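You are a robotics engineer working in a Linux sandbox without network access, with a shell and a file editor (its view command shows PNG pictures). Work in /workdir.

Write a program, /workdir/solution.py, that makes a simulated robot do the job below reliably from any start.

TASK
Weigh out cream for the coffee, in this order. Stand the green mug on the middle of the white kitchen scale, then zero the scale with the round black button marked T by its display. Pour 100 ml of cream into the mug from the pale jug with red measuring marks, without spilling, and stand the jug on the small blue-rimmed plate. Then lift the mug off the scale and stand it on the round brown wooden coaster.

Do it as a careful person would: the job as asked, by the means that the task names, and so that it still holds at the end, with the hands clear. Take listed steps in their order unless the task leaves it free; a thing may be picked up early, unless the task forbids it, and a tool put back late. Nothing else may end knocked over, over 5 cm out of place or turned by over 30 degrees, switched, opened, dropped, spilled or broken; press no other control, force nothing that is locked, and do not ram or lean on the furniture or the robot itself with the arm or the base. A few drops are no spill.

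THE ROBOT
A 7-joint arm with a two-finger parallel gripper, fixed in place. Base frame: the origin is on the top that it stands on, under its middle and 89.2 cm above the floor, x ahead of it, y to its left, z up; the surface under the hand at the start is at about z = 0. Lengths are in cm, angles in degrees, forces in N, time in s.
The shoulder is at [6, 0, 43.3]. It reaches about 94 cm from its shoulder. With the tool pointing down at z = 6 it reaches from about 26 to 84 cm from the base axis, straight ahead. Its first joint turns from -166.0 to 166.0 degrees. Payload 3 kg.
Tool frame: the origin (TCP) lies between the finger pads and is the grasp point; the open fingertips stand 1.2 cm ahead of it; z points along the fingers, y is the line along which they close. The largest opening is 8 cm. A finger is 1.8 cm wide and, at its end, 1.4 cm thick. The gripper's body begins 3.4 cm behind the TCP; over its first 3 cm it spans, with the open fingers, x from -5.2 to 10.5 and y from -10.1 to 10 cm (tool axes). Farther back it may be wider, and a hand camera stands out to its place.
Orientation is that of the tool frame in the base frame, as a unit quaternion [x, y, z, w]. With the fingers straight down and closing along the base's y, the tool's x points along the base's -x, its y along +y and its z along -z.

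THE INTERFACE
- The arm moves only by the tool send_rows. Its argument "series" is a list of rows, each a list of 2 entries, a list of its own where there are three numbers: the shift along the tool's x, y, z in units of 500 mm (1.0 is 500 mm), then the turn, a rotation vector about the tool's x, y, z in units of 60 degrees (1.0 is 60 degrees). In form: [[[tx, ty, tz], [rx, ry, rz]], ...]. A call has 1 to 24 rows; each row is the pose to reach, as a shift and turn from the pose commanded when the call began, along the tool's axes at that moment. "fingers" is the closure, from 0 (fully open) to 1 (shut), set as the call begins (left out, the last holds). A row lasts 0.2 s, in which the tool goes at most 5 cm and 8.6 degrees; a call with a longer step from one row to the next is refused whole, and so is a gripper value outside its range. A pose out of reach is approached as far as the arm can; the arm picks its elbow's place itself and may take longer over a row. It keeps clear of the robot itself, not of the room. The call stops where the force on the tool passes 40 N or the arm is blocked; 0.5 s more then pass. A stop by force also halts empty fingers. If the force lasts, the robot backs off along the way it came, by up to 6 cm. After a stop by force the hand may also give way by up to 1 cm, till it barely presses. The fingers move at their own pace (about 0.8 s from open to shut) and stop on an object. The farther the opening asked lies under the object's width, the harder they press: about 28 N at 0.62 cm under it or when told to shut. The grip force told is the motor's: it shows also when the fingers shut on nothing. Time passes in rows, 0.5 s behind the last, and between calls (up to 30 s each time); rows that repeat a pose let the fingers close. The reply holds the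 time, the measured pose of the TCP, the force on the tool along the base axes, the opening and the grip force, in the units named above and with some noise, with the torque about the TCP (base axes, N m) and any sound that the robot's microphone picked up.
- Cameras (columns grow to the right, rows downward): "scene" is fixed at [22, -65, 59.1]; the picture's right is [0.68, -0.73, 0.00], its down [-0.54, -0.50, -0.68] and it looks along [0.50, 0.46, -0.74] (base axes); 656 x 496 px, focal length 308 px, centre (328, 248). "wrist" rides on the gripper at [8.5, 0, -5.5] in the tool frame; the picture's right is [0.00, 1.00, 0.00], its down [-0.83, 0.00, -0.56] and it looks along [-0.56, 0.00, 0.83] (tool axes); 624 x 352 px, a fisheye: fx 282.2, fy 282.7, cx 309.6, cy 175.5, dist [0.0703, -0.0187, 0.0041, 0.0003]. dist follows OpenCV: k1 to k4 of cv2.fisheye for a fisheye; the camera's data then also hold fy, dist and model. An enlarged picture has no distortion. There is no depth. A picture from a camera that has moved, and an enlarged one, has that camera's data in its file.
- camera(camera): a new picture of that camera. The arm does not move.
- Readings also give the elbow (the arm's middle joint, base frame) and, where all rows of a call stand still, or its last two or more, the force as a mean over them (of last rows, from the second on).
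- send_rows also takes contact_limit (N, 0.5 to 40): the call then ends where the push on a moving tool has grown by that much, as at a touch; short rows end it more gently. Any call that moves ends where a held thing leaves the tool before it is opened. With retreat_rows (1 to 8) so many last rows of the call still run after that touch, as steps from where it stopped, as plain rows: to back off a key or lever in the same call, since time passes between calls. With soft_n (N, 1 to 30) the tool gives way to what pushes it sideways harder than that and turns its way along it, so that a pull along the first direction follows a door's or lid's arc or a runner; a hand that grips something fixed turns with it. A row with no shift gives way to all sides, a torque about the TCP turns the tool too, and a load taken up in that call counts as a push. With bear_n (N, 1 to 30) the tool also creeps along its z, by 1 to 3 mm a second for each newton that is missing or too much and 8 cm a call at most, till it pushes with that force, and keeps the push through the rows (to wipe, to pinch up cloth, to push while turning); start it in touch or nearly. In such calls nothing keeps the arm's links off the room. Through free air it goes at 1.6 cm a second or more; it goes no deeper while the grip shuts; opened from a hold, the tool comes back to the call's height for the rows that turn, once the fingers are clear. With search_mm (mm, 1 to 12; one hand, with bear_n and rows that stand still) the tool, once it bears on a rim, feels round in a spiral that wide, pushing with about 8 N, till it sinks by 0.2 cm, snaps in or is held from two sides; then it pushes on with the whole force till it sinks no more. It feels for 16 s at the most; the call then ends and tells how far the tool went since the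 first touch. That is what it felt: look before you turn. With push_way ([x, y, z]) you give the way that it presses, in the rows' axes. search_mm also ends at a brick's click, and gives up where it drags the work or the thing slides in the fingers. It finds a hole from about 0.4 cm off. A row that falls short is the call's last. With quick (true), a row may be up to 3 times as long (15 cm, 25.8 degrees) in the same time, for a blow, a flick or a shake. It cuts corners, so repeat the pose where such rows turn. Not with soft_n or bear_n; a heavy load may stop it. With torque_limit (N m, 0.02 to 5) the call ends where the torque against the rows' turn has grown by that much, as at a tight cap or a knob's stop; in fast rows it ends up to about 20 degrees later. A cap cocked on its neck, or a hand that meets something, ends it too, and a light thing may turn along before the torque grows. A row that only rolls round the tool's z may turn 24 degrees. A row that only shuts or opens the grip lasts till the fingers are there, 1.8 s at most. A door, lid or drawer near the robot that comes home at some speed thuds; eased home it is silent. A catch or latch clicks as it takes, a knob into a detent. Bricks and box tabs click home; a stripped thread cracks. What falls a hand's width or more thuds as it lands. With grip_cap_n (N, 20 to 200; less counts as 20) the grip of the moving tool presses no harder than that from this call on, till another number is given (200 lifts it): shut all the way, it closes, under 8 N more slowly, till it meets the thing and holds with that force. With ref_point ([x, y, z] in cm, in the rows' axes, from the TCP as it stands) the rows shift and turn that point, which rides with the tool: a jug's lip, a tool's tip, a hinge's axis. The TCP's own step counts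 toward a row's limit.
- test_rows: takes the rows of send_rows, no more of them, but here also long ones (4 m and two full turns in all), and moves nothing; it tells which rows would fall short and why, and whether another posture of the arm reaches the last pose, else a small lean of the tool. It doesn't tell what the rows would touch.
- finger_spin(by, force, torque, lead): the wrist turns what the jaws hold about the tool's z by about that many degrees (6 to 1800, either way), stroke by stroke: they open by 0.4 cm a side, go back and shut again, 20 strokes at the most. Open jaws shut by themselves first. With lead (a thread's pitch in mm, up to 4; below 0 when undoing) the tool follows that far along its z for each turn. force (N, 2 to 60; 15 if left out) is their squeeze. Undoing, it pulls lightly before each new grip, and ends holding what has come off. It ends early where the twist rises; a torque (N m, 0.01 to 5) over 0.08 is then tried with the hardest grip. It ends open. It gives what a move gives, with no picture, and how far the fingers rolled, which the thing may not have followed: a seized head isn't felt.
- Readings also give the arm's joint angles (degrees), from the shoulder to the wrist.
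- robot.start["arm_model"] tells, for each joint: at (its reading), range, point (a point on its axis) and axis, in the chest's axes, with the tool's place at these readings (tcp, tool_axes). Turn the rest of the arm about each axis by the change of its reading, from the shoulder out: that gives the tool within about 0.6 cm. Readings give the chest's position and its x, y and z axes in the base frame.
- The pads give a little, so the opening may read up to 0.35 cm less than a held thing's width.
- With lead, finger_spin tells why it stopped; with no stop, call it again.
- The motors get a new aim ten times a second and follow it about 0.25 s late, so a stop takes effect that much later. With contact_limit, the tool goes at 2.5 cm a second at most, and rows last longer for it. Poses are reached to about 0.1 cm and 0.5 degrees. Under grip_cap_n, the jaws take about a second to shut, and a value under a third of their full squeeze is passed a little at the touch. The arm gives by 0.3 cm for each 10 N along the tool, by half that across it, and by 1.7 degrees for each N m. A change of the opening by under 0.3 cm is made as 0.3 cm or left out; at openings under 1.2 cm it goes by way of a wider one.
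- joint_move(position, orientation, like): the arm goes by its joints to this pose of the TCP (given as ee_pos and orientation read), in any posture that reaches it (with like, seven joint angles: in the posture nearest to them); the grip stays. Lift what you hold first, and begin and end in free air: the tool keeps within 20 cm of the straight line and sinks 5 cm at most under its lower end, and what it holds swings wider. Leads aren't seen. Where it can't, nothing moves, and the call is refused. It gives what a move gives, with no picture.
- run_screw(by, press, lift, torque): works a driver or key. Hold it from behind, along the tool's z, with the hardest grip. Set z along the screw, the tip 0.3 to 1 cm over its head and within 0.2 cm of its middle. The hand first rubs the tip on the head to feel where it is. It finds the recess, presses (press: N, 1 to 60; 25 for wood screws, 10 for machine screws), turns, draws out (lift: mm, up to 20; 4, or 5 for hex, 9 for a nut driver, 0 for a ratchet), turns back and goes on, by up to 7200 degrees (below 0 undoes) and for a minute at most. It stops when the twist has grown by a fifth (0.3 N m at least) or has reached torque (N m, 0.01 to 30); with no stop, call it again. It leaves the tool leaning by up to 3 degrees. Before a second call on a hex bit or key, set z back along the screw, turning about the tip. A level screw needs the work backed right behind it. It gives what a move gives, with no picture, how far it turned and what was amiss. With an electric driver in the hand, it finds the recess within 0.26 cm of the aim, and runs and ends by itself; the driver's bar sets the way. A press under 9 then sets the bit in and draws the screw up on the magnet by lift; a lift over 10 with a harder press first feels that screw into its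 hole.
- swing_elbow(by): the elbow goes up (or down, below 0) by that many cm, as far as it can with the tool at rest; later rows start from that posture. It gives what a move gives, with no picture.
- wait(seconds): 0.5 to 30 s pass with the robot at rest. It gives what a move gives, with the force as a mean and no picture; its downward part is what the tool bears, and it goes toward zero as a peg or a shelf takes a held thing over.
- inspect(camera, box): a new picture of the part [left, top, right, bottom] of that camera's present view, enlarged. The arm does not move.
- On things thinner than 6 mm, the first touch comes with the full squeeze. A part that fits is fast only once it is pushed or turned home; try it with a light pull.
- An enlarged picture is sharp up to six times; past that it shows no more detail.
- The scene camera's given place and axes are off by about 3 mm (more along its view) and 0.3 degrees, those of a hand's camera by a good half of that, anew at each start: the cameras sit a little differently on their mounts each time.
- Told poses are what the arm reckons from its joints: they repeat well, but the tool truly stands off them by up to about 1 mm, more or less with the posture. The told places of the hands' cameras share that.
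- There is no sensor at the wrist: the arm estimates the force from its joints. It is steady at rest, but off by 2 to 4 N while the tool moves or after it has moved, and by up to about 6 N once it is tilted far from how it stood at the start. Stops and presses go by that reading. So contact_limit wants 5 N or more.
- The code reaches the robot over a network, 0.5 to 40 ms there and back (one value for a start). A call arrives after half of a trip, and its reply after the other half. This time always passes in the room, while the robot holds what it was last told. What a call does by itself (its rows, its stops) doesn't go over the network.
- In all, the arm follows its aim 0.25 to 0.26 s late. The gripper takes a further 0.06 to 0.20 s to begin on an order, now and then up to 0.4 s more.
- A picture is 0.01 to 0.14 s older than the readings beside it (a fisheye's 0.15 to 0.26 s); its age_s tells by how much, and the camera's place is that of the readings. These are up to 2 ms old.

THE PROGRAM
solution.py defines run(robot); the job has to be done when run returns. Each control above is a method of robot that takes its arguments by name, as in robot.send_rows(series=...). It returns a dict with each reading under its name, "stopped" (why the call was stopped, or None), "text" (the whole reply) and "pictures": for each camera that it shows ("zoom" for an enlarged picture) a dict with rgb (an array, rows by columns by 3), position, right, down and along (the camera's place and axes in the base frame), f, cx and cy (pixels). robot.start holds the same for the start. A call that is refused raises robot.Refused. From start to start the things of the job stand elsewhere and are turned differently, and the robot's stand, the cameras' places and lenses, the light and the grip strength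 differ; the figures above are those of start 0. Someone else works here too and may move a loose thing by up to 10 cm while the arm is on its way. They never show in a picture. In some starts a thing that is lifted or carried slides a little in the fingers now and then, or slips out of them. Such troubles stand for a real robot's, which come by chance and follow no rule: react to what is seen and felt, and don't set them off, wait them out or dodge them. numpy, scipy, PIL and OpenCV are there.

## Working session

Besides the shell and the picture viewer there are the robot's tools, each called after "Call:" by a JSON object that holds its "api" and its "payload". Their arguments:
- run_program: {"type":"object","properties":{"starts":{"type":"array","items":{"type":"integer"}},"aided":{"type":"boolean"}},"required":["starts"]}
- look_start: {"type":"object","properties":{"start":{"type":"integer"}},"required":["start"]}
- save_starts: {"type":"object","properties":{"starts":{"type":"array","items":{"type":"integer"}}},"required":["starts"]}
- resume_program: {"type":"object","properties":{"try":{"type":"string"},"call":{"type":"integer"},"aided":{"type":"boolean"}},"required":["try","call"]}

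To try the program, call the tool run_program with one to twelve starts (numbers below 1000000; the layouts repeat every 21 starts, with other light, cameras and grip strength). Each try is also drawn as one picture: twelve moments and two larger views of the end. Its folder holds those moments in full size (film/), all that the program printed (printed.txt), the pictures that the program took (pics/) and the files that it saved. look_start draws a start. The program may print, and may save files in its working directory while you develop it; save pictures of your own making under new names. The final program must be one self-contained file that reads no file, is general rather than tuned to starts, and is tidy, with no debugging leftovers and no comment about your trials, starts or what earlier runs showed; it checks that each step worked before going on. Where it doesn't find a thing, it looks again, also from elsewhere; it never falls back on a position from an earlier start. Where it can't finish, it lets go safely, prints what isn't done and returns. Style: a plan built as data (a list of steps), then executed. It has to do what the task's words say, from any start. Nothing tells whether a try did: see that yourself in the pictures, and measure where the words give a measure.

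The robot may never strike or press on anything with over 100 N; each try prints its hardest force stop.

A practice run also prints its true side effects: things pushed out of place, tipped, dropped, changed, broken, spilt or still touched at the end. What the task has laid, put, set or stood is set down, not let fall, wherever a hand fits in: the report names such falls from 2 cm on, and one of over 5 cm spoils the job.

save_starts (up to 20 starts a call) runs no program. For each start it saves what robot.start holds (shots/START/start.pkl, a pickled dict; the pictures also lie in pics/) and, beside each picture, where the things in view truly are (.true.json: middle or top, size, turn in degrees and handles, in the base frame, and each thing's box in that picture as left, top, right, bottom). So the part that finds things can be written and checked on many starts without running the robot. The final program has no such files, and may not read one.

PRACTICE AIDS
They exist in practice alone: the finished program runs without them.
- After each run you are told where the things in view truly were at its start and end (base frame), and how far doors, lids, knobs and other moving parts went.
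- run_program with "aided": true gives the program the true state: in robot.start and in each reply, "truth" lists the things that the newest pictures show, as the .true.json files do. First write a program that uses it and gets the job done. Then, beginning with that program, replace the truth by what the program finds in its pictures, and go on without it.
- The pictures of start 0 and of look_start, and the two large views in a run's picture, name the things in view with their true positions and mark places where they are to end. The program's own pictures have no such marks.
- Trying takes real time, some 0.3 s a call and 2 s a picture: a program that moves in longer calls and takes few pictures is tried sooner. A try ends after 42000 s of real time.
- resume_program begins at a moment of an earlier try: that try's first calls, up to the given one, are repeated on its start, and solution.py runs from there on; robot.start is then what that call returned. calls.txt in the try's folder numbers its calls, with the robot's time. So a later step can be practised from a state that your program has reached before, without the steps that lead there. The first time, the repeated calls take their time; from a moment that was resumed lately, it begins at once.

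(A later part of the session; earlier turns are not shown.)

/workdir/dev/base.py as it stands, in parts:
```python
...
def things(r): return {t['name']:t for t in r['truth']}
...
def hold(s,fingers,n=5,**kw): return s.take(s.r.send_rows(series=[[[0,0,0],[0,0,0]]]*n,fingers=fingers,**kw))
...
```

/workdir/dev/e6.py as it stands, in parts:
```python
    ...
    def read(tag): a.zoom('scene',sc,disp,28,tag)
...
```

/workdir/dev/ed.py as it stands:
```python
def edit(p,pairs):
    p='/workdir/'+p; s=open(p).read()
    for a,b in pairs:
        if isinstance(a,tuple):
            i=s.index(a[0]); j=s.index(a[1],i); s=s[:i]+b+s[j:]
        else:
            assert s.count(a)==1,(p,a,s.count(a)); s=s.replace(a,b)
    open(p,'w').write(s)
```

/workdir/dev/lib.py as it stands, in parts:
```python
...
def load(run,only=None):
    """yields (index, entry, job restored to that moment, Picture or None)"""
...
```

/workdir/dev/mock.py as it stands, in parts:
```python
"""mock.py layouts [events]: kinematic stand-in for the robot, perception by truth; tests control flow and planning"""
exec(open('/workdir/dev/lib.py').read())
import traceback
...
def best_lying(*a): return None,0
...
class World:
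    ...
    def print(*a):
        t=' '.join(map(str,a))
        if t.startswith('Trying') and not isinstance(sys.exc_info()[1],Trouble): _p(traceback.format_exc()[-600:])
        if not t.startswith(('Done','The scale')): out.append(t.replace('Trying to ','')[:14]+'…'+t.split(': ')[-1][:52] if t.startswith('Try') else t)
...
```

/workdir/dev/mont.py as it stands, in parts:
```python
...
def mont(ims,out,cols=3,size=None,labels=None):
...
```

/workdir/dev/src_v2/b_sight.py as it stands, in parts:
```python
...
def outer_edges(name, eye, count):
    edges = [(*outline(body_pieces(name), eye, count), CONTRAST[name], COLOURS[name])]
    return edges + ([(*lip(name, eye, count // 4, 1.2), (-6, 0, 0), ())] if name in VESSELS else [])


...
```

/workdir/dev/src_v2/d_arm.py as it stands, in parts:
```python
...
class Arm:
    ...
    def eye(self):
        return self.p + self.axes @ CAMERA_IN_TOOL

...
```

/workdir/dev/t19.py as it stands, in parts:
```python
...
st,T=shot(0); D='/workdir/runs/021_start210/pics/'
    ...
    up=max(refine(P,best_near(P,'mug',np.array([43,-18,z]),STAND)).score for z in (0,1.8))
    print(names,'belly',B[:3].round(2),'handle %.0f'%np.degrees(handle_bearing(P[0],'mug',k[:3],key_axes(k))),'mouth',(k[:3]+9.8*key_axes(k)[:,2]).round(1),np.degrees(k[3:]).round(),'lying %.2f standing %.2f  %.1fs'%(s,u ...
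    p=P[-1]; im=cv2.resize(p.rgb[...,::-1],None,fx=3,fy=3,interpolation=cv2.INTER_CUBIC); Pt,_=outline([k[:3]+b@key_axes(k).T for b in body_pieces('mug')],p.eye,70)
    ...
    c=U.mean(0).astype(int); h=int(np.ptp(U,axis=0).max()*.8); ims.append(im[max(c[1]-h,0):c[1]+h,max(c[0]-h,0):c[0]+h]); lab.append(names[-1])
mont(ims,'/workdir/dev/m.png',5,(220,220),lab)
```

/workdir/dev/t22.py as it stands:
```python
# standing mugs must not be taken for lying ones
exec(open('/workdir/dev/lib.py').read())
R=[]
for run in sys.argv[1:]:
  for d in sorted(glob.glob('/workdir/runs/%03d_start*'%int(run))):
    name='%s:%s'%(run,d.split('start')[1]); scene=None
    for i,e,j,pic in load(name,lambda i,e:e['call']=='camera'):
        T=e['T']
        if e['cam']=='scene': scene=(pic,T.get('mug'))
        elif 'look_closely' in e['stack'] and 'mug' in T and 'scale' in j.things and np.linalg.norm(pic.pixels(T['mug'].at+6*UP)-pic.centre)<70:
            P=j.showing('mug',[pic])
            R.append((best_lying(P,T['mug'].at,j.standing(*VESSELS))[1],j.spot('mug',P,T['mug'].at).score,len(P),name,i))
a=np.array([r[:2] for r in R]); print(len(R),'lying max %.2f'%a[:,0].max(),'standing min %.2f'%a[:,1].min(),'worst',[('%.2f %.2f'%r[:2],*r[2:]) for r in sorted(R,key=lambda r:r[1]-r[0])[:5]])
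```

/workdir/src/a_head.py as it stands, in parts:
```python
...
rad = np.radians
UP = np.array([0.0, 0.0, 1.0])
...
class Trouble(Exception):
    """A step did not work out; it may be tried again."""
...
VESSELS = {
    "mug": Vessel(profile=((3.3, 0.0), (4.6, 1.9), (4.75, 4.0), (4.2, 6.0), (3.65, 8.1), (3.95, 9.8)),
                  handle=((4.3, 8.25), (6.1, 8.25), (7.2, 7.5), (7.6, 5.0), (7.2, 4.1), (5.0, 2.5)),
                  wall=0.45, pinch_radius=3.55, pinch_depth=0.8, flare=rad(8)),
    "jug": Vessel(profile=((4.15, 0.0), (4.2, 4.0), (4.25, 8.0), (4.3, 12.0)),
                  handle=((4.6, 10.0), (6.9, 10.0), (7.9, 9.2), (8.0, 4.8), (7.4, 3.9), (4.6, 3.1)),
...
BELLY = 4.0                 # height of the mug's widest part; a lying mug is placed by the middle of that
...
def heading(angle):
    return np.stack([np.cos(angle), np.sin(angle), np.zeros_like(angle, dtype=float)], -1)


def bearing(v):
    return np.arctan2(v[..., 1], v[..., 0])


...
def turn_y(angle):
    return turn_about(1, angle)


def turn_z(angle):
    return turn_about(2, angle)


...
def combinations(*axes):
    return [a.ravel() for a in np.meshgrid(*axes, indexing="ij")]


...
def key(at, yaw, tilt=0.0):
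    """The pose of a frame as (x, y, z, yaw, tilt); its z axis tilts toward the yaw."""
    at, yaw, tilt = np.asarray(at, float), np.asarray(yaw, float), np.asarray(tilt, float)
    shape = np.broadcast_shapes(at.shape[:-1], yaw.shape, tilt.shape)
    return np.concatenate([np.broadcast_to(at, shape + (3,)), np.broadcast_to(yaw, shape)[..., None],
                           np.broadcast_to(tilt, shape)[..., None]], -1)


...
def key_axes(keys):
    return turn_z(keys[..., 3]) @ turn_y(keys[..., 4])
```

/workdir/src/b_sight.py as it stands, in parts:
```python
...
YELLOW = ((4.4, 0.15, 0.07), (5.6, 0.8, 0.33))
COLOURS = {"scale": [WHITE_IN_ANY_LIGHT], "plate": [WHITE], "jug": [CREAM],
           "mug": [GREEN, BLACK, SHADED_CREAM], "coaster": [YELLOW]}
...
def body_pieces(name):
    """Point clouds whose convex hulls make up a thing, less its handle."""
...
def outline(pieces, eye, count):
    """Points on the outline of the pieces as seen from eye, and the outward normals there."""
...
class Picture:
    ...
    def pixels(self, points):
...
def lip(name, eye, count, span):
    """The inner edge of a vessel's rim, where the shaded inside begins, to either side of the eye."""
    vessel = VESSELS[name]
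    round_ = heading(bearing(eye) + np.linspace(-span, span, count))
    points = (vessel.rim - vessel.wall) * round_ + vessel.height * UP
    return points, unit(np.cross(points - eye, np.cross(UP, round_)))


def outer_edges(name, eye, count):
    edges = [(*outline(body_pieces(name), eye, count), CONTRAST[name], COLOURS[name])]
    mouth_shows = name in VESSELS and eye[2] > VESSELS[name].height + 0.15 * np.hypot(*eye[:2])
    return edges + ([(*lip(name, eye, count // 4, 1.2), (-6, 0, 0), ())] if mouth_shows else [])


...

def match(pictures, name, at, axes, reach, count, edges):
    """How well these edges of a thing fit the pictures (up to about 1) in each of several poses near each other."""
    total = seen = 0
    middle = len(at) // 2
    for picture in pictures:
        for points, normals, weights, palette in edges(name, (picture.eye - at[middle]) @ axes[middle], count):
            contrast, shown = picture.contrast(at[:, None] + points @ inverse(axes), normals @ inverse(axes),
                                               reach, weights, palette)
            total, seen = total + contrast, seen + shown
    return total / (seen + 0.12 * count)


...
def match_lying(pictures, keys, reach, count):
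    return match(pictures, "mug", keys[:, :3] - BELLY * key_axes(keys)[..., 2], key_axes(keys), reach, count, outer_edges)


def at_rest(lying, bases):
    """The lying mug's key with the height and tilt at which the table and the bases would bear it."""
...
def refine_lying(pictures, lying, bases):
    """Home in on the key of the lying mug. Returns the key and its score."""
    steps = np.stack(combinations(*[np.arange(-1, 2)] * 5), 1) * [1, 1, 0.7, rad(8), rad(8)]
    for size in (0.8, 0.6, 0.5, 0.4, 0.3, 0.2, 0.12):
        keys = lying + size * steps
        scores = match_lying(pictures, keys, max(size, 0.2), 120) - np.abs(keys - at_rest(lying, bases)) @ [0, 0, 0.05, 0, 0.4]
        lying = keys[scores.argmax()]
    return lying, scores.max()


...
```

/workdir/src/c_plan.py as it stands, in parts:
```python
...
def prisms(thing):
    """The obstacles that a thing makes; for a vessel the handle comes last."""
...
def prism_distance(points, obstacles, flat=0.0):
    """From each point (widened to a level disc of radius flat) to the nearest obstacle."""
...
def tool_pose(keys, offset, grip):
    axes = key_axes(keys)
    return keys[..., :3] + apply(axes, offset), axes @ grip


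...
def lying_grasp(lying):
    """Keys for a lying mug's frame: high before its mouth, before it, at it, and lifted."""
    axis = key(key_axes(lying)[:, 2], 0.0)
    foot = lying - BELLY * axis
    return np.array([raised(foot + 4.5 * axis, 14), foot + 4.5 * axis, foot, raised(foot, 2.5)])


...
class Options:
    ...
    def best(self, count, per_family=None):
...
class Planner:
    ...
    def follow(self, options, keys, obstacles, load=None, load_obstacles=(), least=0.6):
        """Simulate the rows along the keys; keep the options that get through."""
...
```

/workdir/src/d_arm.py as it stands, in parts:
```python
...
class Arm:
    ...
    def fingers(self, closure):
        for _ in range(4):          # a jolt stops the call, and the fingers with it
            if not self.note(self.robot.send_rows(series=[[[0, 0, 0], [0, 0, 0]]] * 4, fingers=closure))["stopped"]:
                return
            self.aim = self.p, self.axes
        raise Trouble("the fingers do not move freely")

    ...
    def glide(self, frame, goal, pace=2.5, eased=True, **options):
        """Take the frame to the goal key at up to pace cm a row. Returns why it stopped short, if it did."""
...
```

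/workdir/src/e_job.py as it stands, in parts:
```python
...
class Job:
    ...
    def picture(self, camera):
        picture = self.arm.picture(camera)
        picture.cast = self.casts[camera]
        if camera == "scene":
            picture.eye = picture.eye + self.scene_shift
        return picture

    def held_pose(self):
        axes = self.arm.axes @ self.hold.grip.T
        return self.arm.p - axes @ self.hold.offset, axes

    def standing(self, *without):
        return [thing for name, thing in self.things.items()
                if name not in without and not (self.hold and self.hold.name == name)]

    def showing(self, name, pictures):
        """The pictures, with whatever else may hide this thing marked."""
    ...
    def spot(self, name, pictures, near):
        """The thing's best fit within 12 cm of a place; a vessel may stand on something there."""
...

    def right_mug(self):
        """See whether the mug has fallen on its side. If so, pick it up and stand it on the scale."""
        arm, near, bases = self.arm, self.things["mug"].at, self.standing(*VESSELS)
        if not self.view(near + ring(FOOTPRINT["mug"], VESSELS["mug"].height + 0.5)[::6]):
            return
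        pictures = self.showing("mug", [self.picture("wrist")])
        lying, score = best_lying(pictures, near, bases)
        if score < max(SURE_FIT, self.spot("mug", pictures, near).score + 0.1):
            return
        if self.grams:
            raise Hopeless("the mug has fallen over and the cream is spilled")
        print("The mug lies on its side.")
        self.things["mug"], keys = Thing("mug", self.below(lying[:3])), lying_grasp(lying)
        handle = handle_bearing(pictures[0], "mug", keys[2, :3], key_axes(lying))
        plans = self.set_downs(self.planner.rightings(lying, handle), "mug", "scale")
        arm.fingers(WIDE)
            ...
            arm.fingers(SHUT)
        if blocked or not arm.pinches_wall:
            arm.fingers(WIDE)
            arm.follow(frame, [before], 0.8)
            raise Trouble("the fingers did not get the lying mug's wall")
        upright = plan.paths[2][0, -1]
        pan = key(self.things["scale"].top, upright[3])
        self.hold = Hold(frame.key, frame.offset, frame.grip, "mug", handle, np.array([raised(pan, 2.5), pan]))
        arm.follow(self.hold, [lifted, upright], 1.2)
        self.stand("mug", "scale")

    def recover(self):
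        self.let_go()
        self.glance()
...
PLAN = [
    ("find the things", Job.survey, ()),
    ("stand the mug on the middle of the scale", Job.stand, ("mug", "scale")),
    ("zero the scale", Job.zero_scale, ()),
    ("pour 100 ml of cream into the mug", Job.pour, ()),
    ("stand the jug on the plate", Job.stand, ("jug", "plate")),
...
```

```bash
cd /workdir; export OPENBLAS_NUM_THREADS=1; cat > dev/t23.py <<'P'
exec(open('/workdir/dev/lib.py').read())
for a in sys.argv[1:]: exec(open(a).read())
ims=[];lab=[]
for s in (232,233,238,240,242):
    k=0
    for i,e,j,pic in load('22:%d'%s,lambda i,e:e['call']=='camera' and 'right_mug' in e['stack'] and 'stand' not in e['stack'][e['stack'].index('right_mug'):]):
        if e['T']['mug'].score<60 or pic.eye[2]<28 or (s==242 and k>0): continue
        k+=1; P=j.showing('mug',[pic]); near=j.things['mug'].at; B,sc=best_lying(P,near,j.standing(*VESSELS)); kk=lying_grasp(B)[2]
        print(s,i,B[:3].round(1),np.degrees(B[3:]).round(),'%.2f standing %.2f'%(sc,j.spot('mug',P,near).score))
        im=cv2.resize(pic.rgb[...,::-1],None,fx=3,fy=3,interpolation=cv2.INTER_CUBIC); Pt,_=outline([kk[:3]+b@key_axes(kk).T for b in body_pieces('mug')],pic.eye,60)
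        U=(pic.pixels(Pt)+.5)*3
        for u in U: cv2.circle(im,tuple(u.astype(int).tolist()),2,(255,0,255),-1)
        c=U.mean(0).astype(int); h=int(np.ptp(U,axis=0).max()*.85); ims.append(im[max(c[1]-h,0):c[1]+h,max(c[0]-h,0):c[0]+h]); lab.append('%d/%d %.2f'%(s,i,sc))
mont(ims,'/workdir/dev/m.png',6,(200,200),lab)
P
python3 dev/t23.py
```

```text
232 49 [34.5  4.5  4.7] [124.  98.] 0.69 standing 0.51
233 36 [38.4 20.9  4.4] [183.  98.] 0.68 standing 0.39
233 43 [38.5 20.9  4.6] [184.  98.] 0.64 standing 0.51
233 58 [38.4 21.5  5.2] [194.  98.] 0.50 standing 0.46
233 73 [38.5 20.8  4.6] [184.  98.] 0.60 standing 0.53
233 88 [37.6 21.3  4.8] [190.  98.] 0.50 standing 0.53
233 103 [38.  20.6  4.6] [187.  98.] 0.66 standing 0.35
238 36 [27.5 10.7  4.7] [300.  98.] 0.46 standing 0.26
238 48 [28.5 10.4  4.7] [143.  98.] 0.47 standing 0.41
238 62 [29.3 10.3  4.7] [153.  98.] 0.45 standing 0.43
238 78 [27.2 11.1  4.7] [293.  98.] 0.47 standing 0.35
240 35 [ 49.4 -11.    4.7] [136.  98.] 0.64 standing 0.24
242 48 [31.5 26.   4.7] [232.  97.] 0.57 standing 0.16
```

View /workdir/dev/m.png

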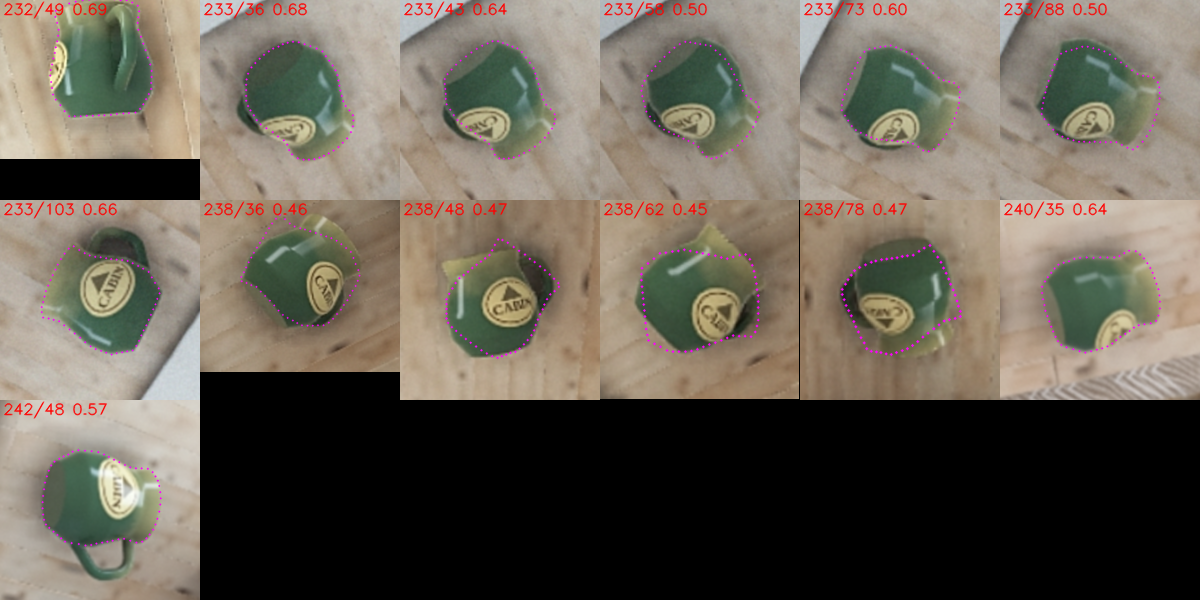

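```bash
cd /workdir; export OPENBLAS_NUM_THREADS=1; for v in "(0,0,9),COLOURS['mug']+[YELLOW]" "(0,-2,9),COLOURS['mug']+[YELLOW]" "(0,-2,12),()"; do cat > /tmp/pa.py <<P
def lying_edges(name,eye,count): return [(*outline(body_pieces(name),eye,count),$v)]
def match_lying(pictures, keys, reach, count):
    return match(pictures, "mug", keys[:, :3] - BELLY * key_axes(keys)[..., 2], key_axes(keys), reach, count, lying_edges)
P
echo "$v"; python3 dev/t23.py /tmp/pa.py; done
```

```text
(0,0,9),COLOURS['mug']+[YELLOW]
232 49 [34.6  4.5  4.7] [124.  97.] 0.78 standing 0.51
233 36 [38.5 20.8  4.7] [183.  98.] 0.73 standing 0.39
233 43 [38.5 20.9  4.6] [184.  98.] 0.70 standing 0.51
233 58 [38.4 21.6  5.3] [194.  98.] 0.57 standing 0.46
233 73 [38.5 20.8  4.7] [184.  98.] 0.67 standing 0.53
233 88 [38.4 20.9  4.7] [188.  98.] 0.63 standing 0.53
233 103 [37.9 20.7  4.7] [185.  98.] 0.76 standing 0.35
238 36 [28.8 10.5  5.1] [198.  98.] 0.57 standing 0.26
238 48 [28.8  9.9  4.7] [192.  98.] 0.71 standing 0.41
238 62 [28.9 10.   4.7] [192.  98.] 0.72 standing 0.43
238 78 [29.   9.6  4.7] [190.  98.] 0.67 standing 0.35
240 35 [ 49.3 -11.    4.7] [135.  98.] 0.72 standing 0.24
242 48 [31.4 25.9  4.7] [231.  98.] 0.70 standing 0.16
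(0,-2,9),COLOURS['mug']+[YELLOW]
232 49 [34.6  4.4  4.7] [124.  98.] 0.79 standing 0.51
233 36 [38.4 20.8  4.7] [183.  98.] 0.73 standing 0.39
233 43 [38.5 20.9  4.6] [184.  98.] 0.69 standing 0.51
233 58 [38.4 21.5  5.2] [194.  98.] 0.57 standing 0.46
233 73 [38.6 20.8  4.7] [184.  98.] 0.66 standing 0.53
233 88 [38.2 21.3  4.8] [191.  98.] 0.58 standing 0.53
233 103 [37.9 20.7  4.7] [185.  98.] 0.75 standing 0.35
238 36 [28.7 10.6  5. ] [200.  98.] 0.58 standing 0.26
238 48 [28.9 10.   4.7] [192.  98.] 0.68 standing 0.41
238 62 [28.9 10.   4.7] [192.  98.] 0.70 standing 0.43
238 78 [27.1 10.9  4.7] [297.  98.] 0.52 standing 0.35
240 35 [ 49.3 -11.    4.7] [135.  98.] 0.70 standing 0.24
242 48 [31.4 25.9  4.7] [231.  98.] 0.69 standing 0.16
(0,-2,12),()
232 49 [34.6  4.4  4.7] [124.  98.] 0.83 standing 0.51
233 36 [38.4 20.8  4.7] [183.  98.] 0.79 standing 0.39
233 43 [38.5 20.8  4.7] [184.  98.] 0.76 standing 0.51
233 58 [38.4 21.6  5.3] [194.  98.] 0.65 standing 0.46
233 73 [38.5 20.7  4.7] [183.  98.] 0.73 standing 0.53
233 88 [38.4 20.7  4.7] [184.  98.] 0.72 standing 0.53
233 103 [37.9 20.7  4.7] [186.  98.] 0.79 standing 0.35
238 36 [28.7 10.6  4.9] [199.  98.] 0.65 standing 0.26
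238 48 [28.9  9.9  4.7] [192.  98.] 0.74 standing 0.41
238 62 [26.7 10.3  4.7] [355.  98.] 0.55 standing 0.43
238 78 [29.   9.8  4.7] [173.  98.] 0.62 standing 0.35
240 35 [ 49.3 -11.    4.7] [134.  98.] 0.78 standing 0.24
242 48 [31.5 26.   4.7] [231.  98.] 0.78 standing 0.16
```

```bash
cd /workdir; export OPENBLAS_NUM_THREADS=1; python3 - <<'P'
exec(open('dev/ed.py').read())
edit('src/b_sight.py',[
("""    mouth_shows = name in VESSELS and eye[2] > VESSELS[name].height + 0.15 * np.hypot(*eye[:2])
    return edges + ([(*lip(name, eye, count // 4, 1.2), (-6, 0, 0), ())] if mouth_shows else [])
""","""    return edges + ([(*lip(name, eye, count // 4, 1.2), (-6, 0, 0), ())] if name in VESSELS else [])
"""),
('''def match(pictures, name, at''','''def side_edges(name, eye, count):
    """Seen from the side the mug shows its pale neck and badge, and only greenness sets it off."""
    return [(*outline(body_pieces(name), eye, count), (0, 0, 9), COLOURS[name] + [YELLOW])]


def match(pictures, name, at'''),
("""    return match(pictures, "mug", keys[:, :3] - BELLY * key_axes(keys)[..., 2], key_axes(keys), reach, count, outer_edges)
""","""    axes = key_axes(keys)
    return match(pictures, "mug", keys[:, :3] - BELLY * axes[..., 2], axes, reach, count, side_edges)
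"""),
("""        scores = match_lying(pictures, keys, max(size, 0.2), 120) - np.abs(keys - at_rest(lying, bases)) @ [0, 0, 0.05, 0, 0.4]
""","""        unlikely = np.abs(keys - at_rest(lying, bases)) @ [0, 0, 0.05, 0, 0.4]
        scores = match_lying(pictures, keys, max(size, 0.2), 120) - unlikely
"""),
('''def match_lying(''','''def swing(picture, name, at, axes, tcp, tool_axes):
    """By what angle a vessel that was pinched at the pose (at, axes) has turned between the pads."""
    angles, scores = rad(np.arange(-48, 49, 4)), []
    for turn in tool_axes @ turn_y(angles) @ tool_axes.T:
        shifts = np.stack(combinations(*[[-0.6, 0, 0.6]] * 3), 1)
        feet = tcp + turn @ (at - tcp) + shifts
        scores.append(match([picture], name, feet, np.tile(turn @ axes, (len(feet), 1, 1)), 0.5, 96, held_edges).max())
    return angles[np.argmax(scores - 0.1 * np.abs(angles))]


def match_lying('''),
])
P
cat > dev/t24.py <<'P'
exec(open('/workdir/dev/lib.py').read())
ims=[];lab=[]
for s in (232,233,240,236):
    for i,e,j,pic in load('22:%d'%s,lambda i,e:e['call']=='camera' and 'check_grip' in e['stack']):
        at,ax=j.held_pose(); at=at+j.hold.sag*ax[:,2]; a=swing(pic,'mug',at,ax,j.arm.p,j.arm.axes); turn=j.arm.axes@turn_y(a)@j.arm.axes.T
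        print(s,i,'right_mug' in e['stack'],'swing %.0f'%np.degrees(a),'true tilt',e['T']['mug'].score)
        if 'right_mug' in e['stack']:
            im=pic.rgb[...,::-1].copy(); Pt,_=outline([j.arm.p+(at+b@ax.T-j.arm.p)@turn.T for b in body_pieces('mug')],pic.eye,80)
            for u in pic.pixels(Pt): cv2.circle(im,tuple(u.astype(int).tolist()),2,(255,0,255),-1)
            ims.append(im); lab.append('%d/%d'%(s,i))
mont(ims[::2],'/workdir/dev/m.png',3,(420,237),lab[::2])
P
python3 - <<'P'
s=open('/workdir/dev/t22.py').read()
s=s.replace("R.append((best_lying(P,T['mug'].at,j.standing(*VESSELS))[1],j.spot('mug',P,T['mug'].at).score,len(P),name,i))","f=j.spot('mug',P,T['mug'].at); R.append((best_lying(P,T['mug'].at,j.standing(*VESSELS))[1],f.score,'%.2f'%match(P,'mug',f.at[None],np.eye(3)[None],.2,120,side_edges)[0],name,i))")
open('/workdir/dev/t22.py','w').write(s)
P
(python3 dev/t22.py 14 > /tmp/a.txt 2>&1 &); python3 dev/t22.py 18; python3 dev/t24.py;  python3 dev/t19.py | head -5; cat /tmp/a.txt; python3 dev/t24.py >/dev/null
```

```text
42 lying max 0.57 standing min 0.47 worst [('0.43 0.47', '0.55', '18:48', 165), ('0.54 0.59', '0.63', '18:54', 181), ('0.46 0.51', '0.54', '18:55', 176), ('0.56 0.62', '0.67', '18:44', 163), ('0.52 0.59', '0.66', '18:58', 218)]
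232 36 False swing 0 true tilt 2
232 61 True swing -8 true tilt 4
232 65 True swing 0 true tilt 5
233 23 False swing 0 true tilt 1
233 115 True swing 0 true tilt 25
233 119 True swing 4 true tilt 25
240 22 False swing 0 true tilt 2
240 47 True swing -28 true tilt 28
240 51 True swing -32 true tilt 28
240 74 False swing 0 true tilt 3
240 78 False swing 0 true tilt 3
236 21 False swing 0 true tilt 2
236 45 False swing 4 true tilt 2
236 49 False swing 0 true tilt 2
['059_wrist'] belly [ 37.88 -13.98   4.86] handle 72 mouth [ 40.6 -19.    5.7] [298.  82.] lying 0.78 standing 0.50  0.6s
['071_wrist'] belly [ 38.3 -14.    4.9] handle 72 mouth [ 41.1 -19.    5.7] [299.  82.] lying 0.78 standing 0.40  0.6s
['087_wrist'] belly [ 38.48 -14.28   4.76] handle 68 mouth [ 41.4 -19.2   5.6] [300.  82.] lying 0.74 standing 0.35  0.6s
['102_wrist'] belly [ 37.8  -14.12   4.9 ] handle 72 mouth [ 40.5 -19.2   5.7] [299.  82.] lying 0.77 standing 0.48  0.7s
['056_wrist'] belly [ 38.08 -14.     4.84] handle 72 mouth [ 40.8 -19.1   5.6] [298.  82.] lying 0.81 standing 0.43  0.7s
37 lying max 0.47 standing min 0.48 worst [('0.47 0.48', '0.57', '14:19', 162), ('0.42 0.58', '0.72', '14:1', 160), ('0.36 0.54', '0.64', '14:10', 187), ('0.46 0.67', '0.71', '14:2', 23), ('0.39 0.62', '0.68', '14:10', 7)]
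```

View /workdir/dev/m.png

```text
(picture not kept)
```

```bash
cd /workdir; export OPENBLAS_NUM_THREADS=1; grep -c "def swing" src/b_sight.py; python3 - <<'P'
exec(open('dev/ed.py').read())
edit('src/e_job.py',[
("""self.spot("mug", pictures, near).score + 0.1):""","""self.spot("mug", pictures, near).score + 0.05):"""),
("""        arm.follow(self.hold, [lifted, upright], 1.2)
""","""        arm.follow(self.hold, [lifted, upright], 1.2)
        swung = swing(self.picture("wrist"), "mug", *self.held_pose(), arm.p, arm.axes)
        self.hold.grip = self.hold.grip @ turn_y(-swung)
        arm.follow(self.hold, [upright], 1.2)
"""),
])
edit('src/b_sight.py',[
("""    angles, scores = rad(np.arange(-48, 49, 4)), []
    for turn in tool_axes @ turn_y(angles) @ tool_axes.T:
        shifts = np.stack(combinations(*[[-0.6, 0, 0.6]] * 3), 1)
""","""    angles, shifts, scores = rad(np.arange(-48, 49, 4)), np.stack(combinations(*[[-0.6, 0, 0.6]] * 3), 1), []
    for turn in tool_axes @ turn_y(angles) @ tool_axes.T:
"""),
])
P
cat > dev/lay.py <<'P'

# ---- practice only: tip the mug at the scale's edge, stop once it stands on the scale ----
del PLAN[2:]
_carry=Job.carry; _bl=best_lying; _rl=refine_lying; _sw=swing
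def carry(self,plans):
    if getattr(self,'laid',0): return _carry(self,plans)
    self.laid=1; h=self.hold; rng=np.random.default_rng(int(abs(h.key[0])*1000)); end=plans.best(1).paths[1][0,-1]
    line=h.key+np.linspace(0,1,80)[:,None]*(end-h.key); d=prism_distance(line[:,:3]*[1,1,0],prisms(self.things['scale']))
    k=line[np.argmax(d<rng.uniform(.1,8))]; self.arm.follow(h,[k]); way=bearing(end-line[0])+rng.normal()*.4; z=turn_z(k[3]-way)
    h.offset,h.grip,h.handle=z@h.offset,z@h.grip,h.handle+k[3]-way; k=h.key=key(k[:3],way); k2=key([*k[:2],4.6],way,rad(44))
    self.arm.glide(h,k2); self.arm.fingers(.55); self.arm.glide(h,h.key+key(6*key_axes(h.key)[:,2],0.)); self.arm.glide(h,key(h.key[:3]+3*UP,h.key[3])); h.key=k+key(4*heading(way),0.)
    raise Trouble('tipped on purpose')
Job.carry=carry
def best_lying(*a):
    r=_bl(*a); print('   lying',r[0][:3].round(1),np.degrees(r[0][3:]).round(),'%.2f'%r[1],'true tilt',TRUTH['mug'].score); return r
def refine_lying(p,*a):
    r=_rl(p,*a)
    if len(p)>1: print('   closer',r[0][:3].round(1),np.degrees(r[0][3:]).round(),'%.2f'%r[1])
    return r
def swing(*a):
    r=_sw(*a); print('   swing %.0f'%np.degrees(r),'true tilt',TRUTH['mug'].score); return r
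P
sh dev/build.sh hooks lay
```

```text
1
1852 lines
```

Call:
{"api": "run_program", "payload": {"starts": [231,235,237,241,243,244,246,247], "aided": true}}

```text
start 231: the program ran to its end; ended at 200 s after 118 calls; force stops 0; side effects: none; picture: runs/023_start231/film.png
truly, at the start (base frame, cm): green mug middle [34.5, 0.9, 4.9], turned 5.0 degrees; kitchen scale pan top [46.2, -24.8, 1.8], turned -45.0 degrees; kitchen scale tare button middle [42.7, -36.1, 1.9], slid to -0.0 (shut 0.0, open 0.2); pitcher of cream middle [53.3, -47.1, 6.0], turned 9.0 degrees; used side plate middle [60.9, -68.4, 1.0], turned -137.0 degrees; birch coaster middle [25.2, -44.5, 0.4], turned 52.0 degrees
truly, at the end (base frame, cm): green mug middle [48.0, -24.1, 6.7], turned 19.0 degrees; kitchen scale pan top [46.2, -24.8, 1.8], turned -45.0 degrees; kitchen scale tare button middle [42.7, -36.1, 1.9], slid to -0.0 (shut 0.0, open 0.2); pitcher of cream middle [53.3, -47.1, 6.0], turned 9.0 degrees; used side plate middle [60.9, -68.4, 1.0], turned -137.0 degrees; birch coaster middle [25.2, -44.5, 0.4], turned 52.0 degrees; kitchen scale middle [44.9, -26.1, 0.9], turned -45.0 degrees
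truly, parts that move: kitchen scale tare button slides from 0 (shut) to 2 (open) mm: -0 at the start, -0 to -0 on the way, -0 at the end
Trying to stand the mug on the middle of the scale: the mug is no longer where it was.
Trying to stand the mug on the middle of the scale: the mug is no longer where it was.
Trying to stand the mug on the middle of the scale: the mug is no longer where it was.
Trying to stand the mug on the middle of the scale: a move was cut short (stopped in row 8: the held thing left the tool; the commanded pose is now the measured
Trying to stand the mug on the middle of the scale: a move was cut short (stopped in row 10: the held thing left the tool; the commanded pose is now the measure
   real 754 s, cpu 30 s, sim 200 s, calls 118

start 235: the program ran to its end; ended at 116 s after 83 calls; force stops 0; side effects: green mug tipped; picture: runs/023_start235/film.png
truly, at the start (base frame, cm): green mug middle [30.0, 71.7, 4.9], turned 99.0 degrees; kitchen scale pan top [20.1, 52.3, 1.8], turned -90.0 degrees; kitchen scale tare button middle [9.7, 46.8, 1.9], slid to -0.0 (shut 0.0, open 0.2); pitcher of cream middle [27.8, 19.9, 6.0], turned 40.0 degrees; used side plate middle [1.1, 28.7, 1.0], turned 153.0 degrees; birch coaster middle [9.1, 84.0, 0.4], turned 121.0 degrees; kitchen scale middle [18.3, 52.3, 0.9], turned -90.0 degrees
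truly, at the end (base frame, cm): green mug middle [23.8, 72.0, 3.6], turned 15.0 degrees; kitchen scale pan top [20.1, 52.3, 1.8], turned -90.0 degrees; kitchen scale tare button middle [9.7, 46.8, 1.9], slid to -0.0 (shut 0.0, open 0.2); pitcher of cream middle [27.8, 19.9, 6.0], turned 40.0 degrees; used side plate middle [1.1, 28.7, 1.0], turned 153.0 degrees; birch coaster middle [9.1, 84.0, 0.4], turned 121.0 degrees; kitchen scale middle [18.3, 52.3, 0.9], turned -90.0 degrees
truly, parts that move: kitchen scale tare button slides from 0 (shut) to 2 (open) mm: -0 at the start, -0 to -0 on the way, -0 at the end
Trying to stand the mug on the middle of the scale: tipped on purpose.
Trying to stand the mug on the middle of the scale: the hand cannot get at the lying mug's mouth.
Trying to stand the mug on the middle of the scale: the hand cannot get at the lying mug's mouth.
Trying to stand the mug on the middle of the scale: the hand cannot get at the lying mug's mouth.
Trying to stand the mug on the middle of the scale: the mug is not where the fingers were to meet it.
Trying to stand the mug on the middle of the scale: the hand cannot get at the lying mug's mouth.
Trying to stand the mug on the middle of the scale: the hand cannot get at the lying mug's mouth.
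Not done: stand the mug on the middle of the scale.
   real 437 s, cpu 24 s, sim 116 s, calls 83

start 237: the program ran to its end; ended at 122 s after 74 calls; force stops 0; side effects: none; picture: runs/023_start237/film.png
truly, at the start (base frame, cm): green mug middle [34.0, -16.9, 4.9], turned 116.0 degrees; kitchen scale pan top [20.1, -38.5, 1.8], turned -90.0 degrees; kitchen scale tare button middle [9.7, -44.0, 1.9], slid to -0.0 (shut 0.0, open 0.2); pitcher of cream middle [23.1, -65.7, 6.0], turned 114.0 degrees; used side plate middle [4.8, -60.0, 1.0], turned 12.0 degrees; birch coaster middle [10.0, -20.0, 0.4], turned 74.0 degrees; kitchen scale middle [18.3, -38.5, 0.9], turned -90.0 degrees
truly, at the end (base frame, cm): green mug middle [21.2, -38.0, 6.7], turned 37.0 degrees; kitchen scale pan top [20.1, -38.5, 1.8], turned -90.0 degrees; kitchen scale tare button middle [9.7, -44.0, 1.9], slid to -0.0 (shut 0.0, open 0.2); pitcher of cream middle [23.1, -65.7, 6.0], turned 114.0 degrees; used side plate middle [4.8, -60.0, 1.0], turned 12.0 degrees; birch coaster middle [10.0, -20.0, 0.4], turned 74.0 degrees; kitchen scale middle [18.3, -38.5, 0.9], turned -90.0 degrees
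truly, parts that move: kitchen scale tare button slides from 0 (shut) to 2 (open) mm: -0 at the start, -0 to -0 on the way, -0 at the end
Trying to stand the mug on the middle of the scale: tipped on purpose.
Trying to stand the mug on the middle of the scale: the scale is no longer where it was.
   real 371 s, cpu 20 s, sim 122 s, calls 74

start 241: the program ran to its end; ended at 158 s after 100 calls; force stops 0; side effects: none; picture: runs/023_start241/film.png
truly, at the start (base frame, cm): green mug middle [32.5, -3.0, 4.9], turned -83.0 degrees; kitchen scale pan top [46.3, -25.0, 1.8], turned -45.0 degrees; kitchen scale tare button middle [42.9, -36.2, 1.9], slid to -0.0 (shut 0.0, open 0.2); pitcher of cream middle [76.8, -41.2, 6.0], turned -139.0 degrees; used side plate middle [52.3, -54.5, 1.0], turned 25.0 degrees; birch coaster middle [23.3, -17.0, 0.4], turned 111.0 degrees; kitchen scale middle [45.0, -26.2, 0.9], turned -45.0 degrees
truly, at the end (base frame, cm): green mug middle [48.2, -25.1, 6.7], turned -1.0 degrees; kitchen scale pan top [46.3, -25.0, 1.8], turned -45.0 degrees; kitchen scale tare button middle [42.9, -36.2, 1.9], slid to -0.0 (shut 0.0, open 0.2); pitcher of cream middle [76.8, -41.2, 6.0], turned -139.0 degrees; used side plate middle [52.3, -54.5, 1.0], turned 25.0 degrees; birch coaster middle [23.3, -17.0, 0.4], turned 111.0 degrees; kitchen scale middle [45.0, -26.2, 0.9], turned -45.0 degrees
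truly, parts that move: kitchen scale tare button slides from 0 (shut) to 2 (open) mm: -0 at the start, -0 to -0 on the way, -0 at the end
Trying to stand the mug on the middle of the scale: tipped on purpose.
Trying to stand the mug on the middle of the scale: the mug stands 2.6 cm off the middle of the scale.
   real 453 s, cpu 25 s, sim 158 s, calls 100

start 243: the program ran to its end; ended at 156 s after 92 calls; force stops 0; side effects: green mug tipped; picture: runs/023_start243/film.png
truly, at the start (base frame, cm): green mug middle [26.1, 30.6, 4.9], turned 119.0 degrees; kitchen scale pan top [50.3, 20.1, 1.8], turned 0.0 degrees; kitchen scale tare button middle [55.8, 9.7, 1.9], slid to -0.0 (shut 0.0, open 0.2); pitcher of cream middle [68.1, 32.0, 6.0], turned -35.0 degrees; used side plate middle [81.1, 4.3, 1.0], turned -135.0 degrees; birch coaster middle [23.1, 1.8, 0.4], turned 135.0 degrees; kitchen scale middle [50.3, 18.3, 0.9], turned 0.0 degrees
truly, at the end (base frame, cm): green mug middle [51.8, 17.8, 5.4], turned 74.0 degrees; pitcher of cream middle [68.1, 32.0, 6.0], turned -35.0 degrees; used side plate middle [81.1, 4.3, 1.0], turned -135.0 degrees; birch coaster middle [23.1, 1.8, 0.4], turned 135.0 degrees
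truly, parts that move: kitchen scale tare button slides from 0 (shut) to 2 (open) mm: -0 at the start, -0 to -0 on the way, -0 at the end
Trying to stand the mug on the middle of the scale: tipped on purpose.
Trying to stand the mug on the middle of the scale: the mug is not to be seen standing anywhere.
Not done: stand the mug on the middle of the scale.
   real 586 s, cpu 34 s, sim 156 s, calls 92

start 244: the program ran to its end; ended at 91 s after 59 calls; force stops 0; side effects: none; picture: runs/023_start244/film.png
truly, at the start (base frame, cm): green mug middle [23.7, 25.1, 4.9], turned 64.0 degrees; kitchen scale pan top [46.1, 15.1, 1.8], turned 0.0 degrees; kitchen scale tare button middle [51.6, 4.7, 1.9], slid to -0.0 (shut 0.0, open 0.2); pitcher of cream middle [74.0, 27.6, 6.0], turned 179.0 degrees; used side plate middle [68.7, 4.9, 1.0], turned -93.0 degrees; birch coaster middle [22.0, 6.9, 0.4], turned -92.0 degrees; kitchen scale middle [46.1, 13.3, 0.9], turned 0.0 degrees
truly, at the end (base frame, cm): green mug middle [46.4, 16.5, 6.7], turned 75.0 degrees; kitchen scale pan top [46.1, 15.1, 1.8], turned 0.0 degrees; kitchen scale tare button middle [51.6, 4.7, 1.9], slid to -0.0 (shut 0.0, open 0.2); pitcher of cream middle [74.0, 27.6, 6.0], turned 179.0 degrees; used side plate middle [68.7, 4.9, 1.0], turned -93.0 degrees; birch coaster middle [22.0, 6.9, 0.4], turned -92.0 degrees; kitchen scale middle [46.1, 13.3, 0.9], turned 0.0 degrees
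truly, parts that move: kitchen scale tare button slides from 0 (shut) to 2 (open) mm: -0 at the start, -0 to -0 on the way, -0 at the end
Trying to stand the mug on the middle of the scale: tipped on purpose.
   real 271 s, cpu 20 s, sim 91 s, calls 59

start 246: the program ran to its end; ended at 111 s after 73 calls; force stops 0; side effects: green mug tipped; green mug was dropped, not set down; picture: runs/023_start246/film.png
truly, at the start (base frame, cm): green mug middle [18.6, 32.2, 4.9], turned -172.0 degrees; kitchen scale pan top [39.7, 20.1, 1.8], turned 0.0 degrees; kitchen scale tare button middle [45.2, 9.7, 1.9], slid to -0.0 (shut 0.0, open 0.2); pitcher of cream middle [58.9, 33.0, 6.0], turned 27.0 degrees; used side plate middle [76.7, -1.5, 1.0], turned 49.0 degrees; birch coaster middle [22.0, 12.5, 0.4], turned 76.0 degrees; kitchen scale middle [39.7, 18.3, 0.9], turned 0.0 degrees
truly, at the end (base frame, cm): kitchen scale pan top [39.7, 20.1, 1.8], turned 0.0 degrees; kitchen scale tare button middle [45.2, 9.7, 1.9], slid to -0.0 (shut 0.0, open 0.2); pitcher of cream middle [58.9, 33.0, 6.0], turned 27.0 degrees; used side plate middle [76.7, -1.5, 1.0], turned 49.0 degrees; birch coaster middle [22.0, 12.5, 0.4], turned 76.0 degrees
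truly, parts that move: kitchen scale tare button slides from 0 (shut) to 2 (open) mm: -0 at the start, -0 to -0 on the way, -0 at the end
Trying to stand the mug on the middle of the scale: the mug is no longer where it was.
Trying to stand the mug on the middle of the scale: tipped on purpose.
Trying to stand the mug on the middle of the scale: the mug is not to be seen standing anywhere.
Not done: stand the mug on the middle of the scale.
   real 436 s, cpu 32 s, sim 111 s, calls 73

start 247: the program ran to its end; ended at 100 s after 74 calls; force stops 0; side effects: green mug tipped; picture: runs/023_start247/film.png
truly, at the start (base frame, cm): green mug middle [49.6, -49.6, 4.9], turned -33.0 degrees; kitchen scale pan top [36.3, -36.5, 1.8], turned 135.0 degrees; kitchen scale tare button middle [39.8, -25.2, 1.9], slid to -0.0 (shut 0.0, open 0.2); pitcher of cream middle [22.8, -22.0, 6.0], turned 115.0 degrees; used side plate middle [33.9, -3.4, 1.0], turned -146.0 degrees; birch coaster middle [63.3, -60.2, 0.4], turned 58.0 degrees
truly, at the end (base frame, cm): green mug middle [54.4, -48.7, 3.6], turned -112.0 degrees; kitchen scale pan top [36.3, -36.5, 1.8], turned 135.0 degrees; kitchen scale tare button middle [39.8, -25.2, 1.9], slid to -0.0 (shut 0.0, open 0.2); pitcher of cream middle [22.8, -22.0, 6.0], turned 115.0 degrees; used side plate middle [33.9, -3.4, 1.0], turned -146.0 degrees; birch coaster middle [63.3, -60.2, 0.4], turned 58.0 degrees; kitchen scale middle [37.6, -35.2, 0.9], turned 135.0 degrees
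truly, parts that move: kitchen scale tare button slides from 0 (shut) to 2 (open) mm: -0 at the start, -0 to -0 on the way, -0 at the end
Trying to stand the mug on the middle of the scale: tipped on purpose.
Trying to stand the mug on the middle of the scale: the hand cannot get at the lying mug's mouth.
Trying to stand the mug on the middle of the scale: the hand cannot get at the lying mug's mouth.
Trying to stand the mug on the middle of the scale: the hand cannot get at the lying mug's mouth.
Trying to stand the mug on the middle of the scale: the hand cannot get at the lying mug's mouth.
Trying to stand the mug on the middle of the scale: the hand cannot get at the lying mug's mouth.
Trying to stand the mug on the middle of the scale: the hand cannot get at the lying mug's mouth.
Not done: stand the mug on the middle of the scale.
   real 366 s, cpu 22 s, sim 100 s, calls 74
```

```bash
cd /workdir; cp dev/solution_021.py solution.py; for d in $(ls -d runs/0* | tail -8); do echo "== $d"; sed -n '/tipped on purpose/,$p' $d/notes.txt | grep -v "pin \|on purpose\|real \|hang\]" | sed 's/Trying to stand the mug on the middle of the scale/T/' | cut -c1-110 | head -16; done
```

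```text
== runs/023_start231
== runs/023_start235
   lying [23.1 70.4  4.7] [114.  98.] 0.69 true tilt 98
The mug lies on its side.
T: the hand cannot get at the lying mug's mouth.
   lying [22.7 70.6  4.6] [112.  98.] 0.65 true tilt 98
The mug lies on its side.
T: the hand cannot get at the lying mug's mouth.
   lying [22.7 70.6  4.4] [112.  98.] 0.65 true tilt 98
The mug lies on its side.
T: the hand cannot get at the lying mug's mouth.
   lying [23.5 70.8  5.1] [120.  98.] 0.52 true tilt 98
   look mug True 0.29 err 1.45 dz 4.2 yaw 137 t 83.8
T: the mug is not where the fingers were to meet it.
   lying [22.8 70.5  4.7] [98. 98.] 0.55 true tilt 98
The mug lies on its side.
T: the hand cannot get at the lying mug's mouth.
   lying [22.7 70.7  4.6] [97. 98.] 0.55 true tilt 98
== runs/023_start237
   lying [ 34.9 -13.3   4.7] [86. 98.] 0.73 true tilt 98
The mug lies on its side.
   closer [ 35.  -13.1   4.6] [85. 98.] 0.73
   swing 0 true tilt 2
   grip mug gap 0.75 sag 1.4/1.4 d [ 0.32 -0.05  0.98] tilt 2 yaw -4 t 88.6
   grip mug gap 0.75 sag 0.3/1.4 d [ 0.3  -0.1   0.91] tilt 2 yaw -4 t 96.9
T: the scale is no longer where it was.
   grip mug gap 0.75 sag 0.3/1.4 d [ 0.27 -0.08  0.89] tilt 2 yaw -4 t 99.4
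   look scale True 0.56 err 0.15 dz 0.0 yaw -0 t 118.8
   lying [ 19.4 -39.4   6.2] [68. 97.] 0.42 true tilt 0
   look mug True 0.79 err 0.11 dz 0.0 yaw -1 t 121.8
Done: stand the mug on the middle of the scale.
== runs/023_start241
   lying [ 42.2 -25.2   6.2] [296.  98.] 0.76 true tilt 98
The mug lies on its side.
   closer [ 42.2 -25.1   6.4] [298.  98.] 0.63
   swing 20 true tilt 30
   grip mug gap 0.68 sag 1.7/1.7 d [ 0.67 -1.09 -1.02] tilt 12 yaw -12 t 110.8
   grip mug gap 0.68 sag 1.6/1.7 d [ 0.69 -1.11 -1.15] tilt 12 yaw -12 t 113.8
   look mug True 0.74 err 0.27 dz 0.0 yaw 1 t 127.3
T: the mug stands 2.6 cm off the middle of the scale.
   grip mug gap 0.79 sag -0.2/0.0 d [ 0.08  0.02 -0.08] tilt 2 yaw -2 t 144.3
   grip mug gap 0.79 sag -0.1/0.0 d [-0.01 -0.   -0.16] tilt 2 yaw -2 t 146.0
   look mug True 0.75 err 0.29 dz 0.0 yaw 1 t 157.7
Done: stand the mug on the middle of the scale.
== runs/023_start243
   lying [26.4 27.1  4.7] [157.  98.] 0.76 true tilt 98
The mug lies on its side.
   closer [26.6 27.7  4.8] [163.  98.] 0.59
   swing 4 true tilt 38
   grip mug gap 0.51 sag -0.2/0.0 d [ 2.36  3.23 -3.7 ] tilt 42 yaw 13 t 89.0
   grip mug gap 0.51 sag -0.1/0.0 d [ 2.28  3.27 -3.65] tilt 42 yaw 13 t 93.4
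   look mug False [50. 20.  2.] t 105.2
   look mug False [ -4. -21.   0.] t 115.0
T: the mug is not to be seen standing anywhere.
Not done: stand the mug on the middle of the scale.
== runs/023_start244
   lying [28.5 19.7  4.6] [273.  98.] 0.51 true tilt 0
   look mug True 0.67 err 0.11 dz 0.0 yaw 1 t 61.6
   grip mug gap 0.76 sag -0.3/0.0 d [ 0.1   0.17 -0.24] tilt 2 yaw 4 t 74.9
   grip mug gap 0.76 sag -0.2/0.0 d [ 0.12  0.19 -0.26] tilt 2 yaw 4 t 78.5
   look mug True 0.80 err 0.27 dz 0.0 yaw 1 t 90.8
Done: stand the mug on the middle of the scale.
== runs/023_start246
   lying [22.6 13.3  4.9] [196.  97.] 0.09 true tilt 98
   look mug False [31. 24.  0.] t 79.2
T: the mug is not to be seen standing anywhere.
Not done: stand the mug on the middle of the scale.
== runs/023_start247
   lying [ 53.9 -46.6   4.6] [-19.  98.] 0.70 true tilt 98
The mug lies on its side.
T: the hand cannot get at the lying mug's mouth.
   lying [ 54.2 -46.7   4.6] [342.  98.] 0.72 true tilt 98
The mug lies on its side.
T: the hand cannot get at the lying mug's mouth.
   lying [ 53.8 -46.6   4.7] [341.  98.] 0.71 true tilt 98
The mug lies on its side.
T: the hand cannot get at the lying mug's mouth.
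   lying [ 53.9 -46.7   4.6] [342.  98.] 0.72 true tilt 98
The mug lies on its side.
T: the hand cannot get at the lying mug's mouth.
   lying [ 53.9 -46.6   4.6] [-19.  98.] 0.71 true tilt 98
The mug lies on its side.
T: the hand cannot get at the lying mug's mouth.
   lying [ 53.9 -46.7   4.6] [-15.  98.] 0.66 true tilt 98
```

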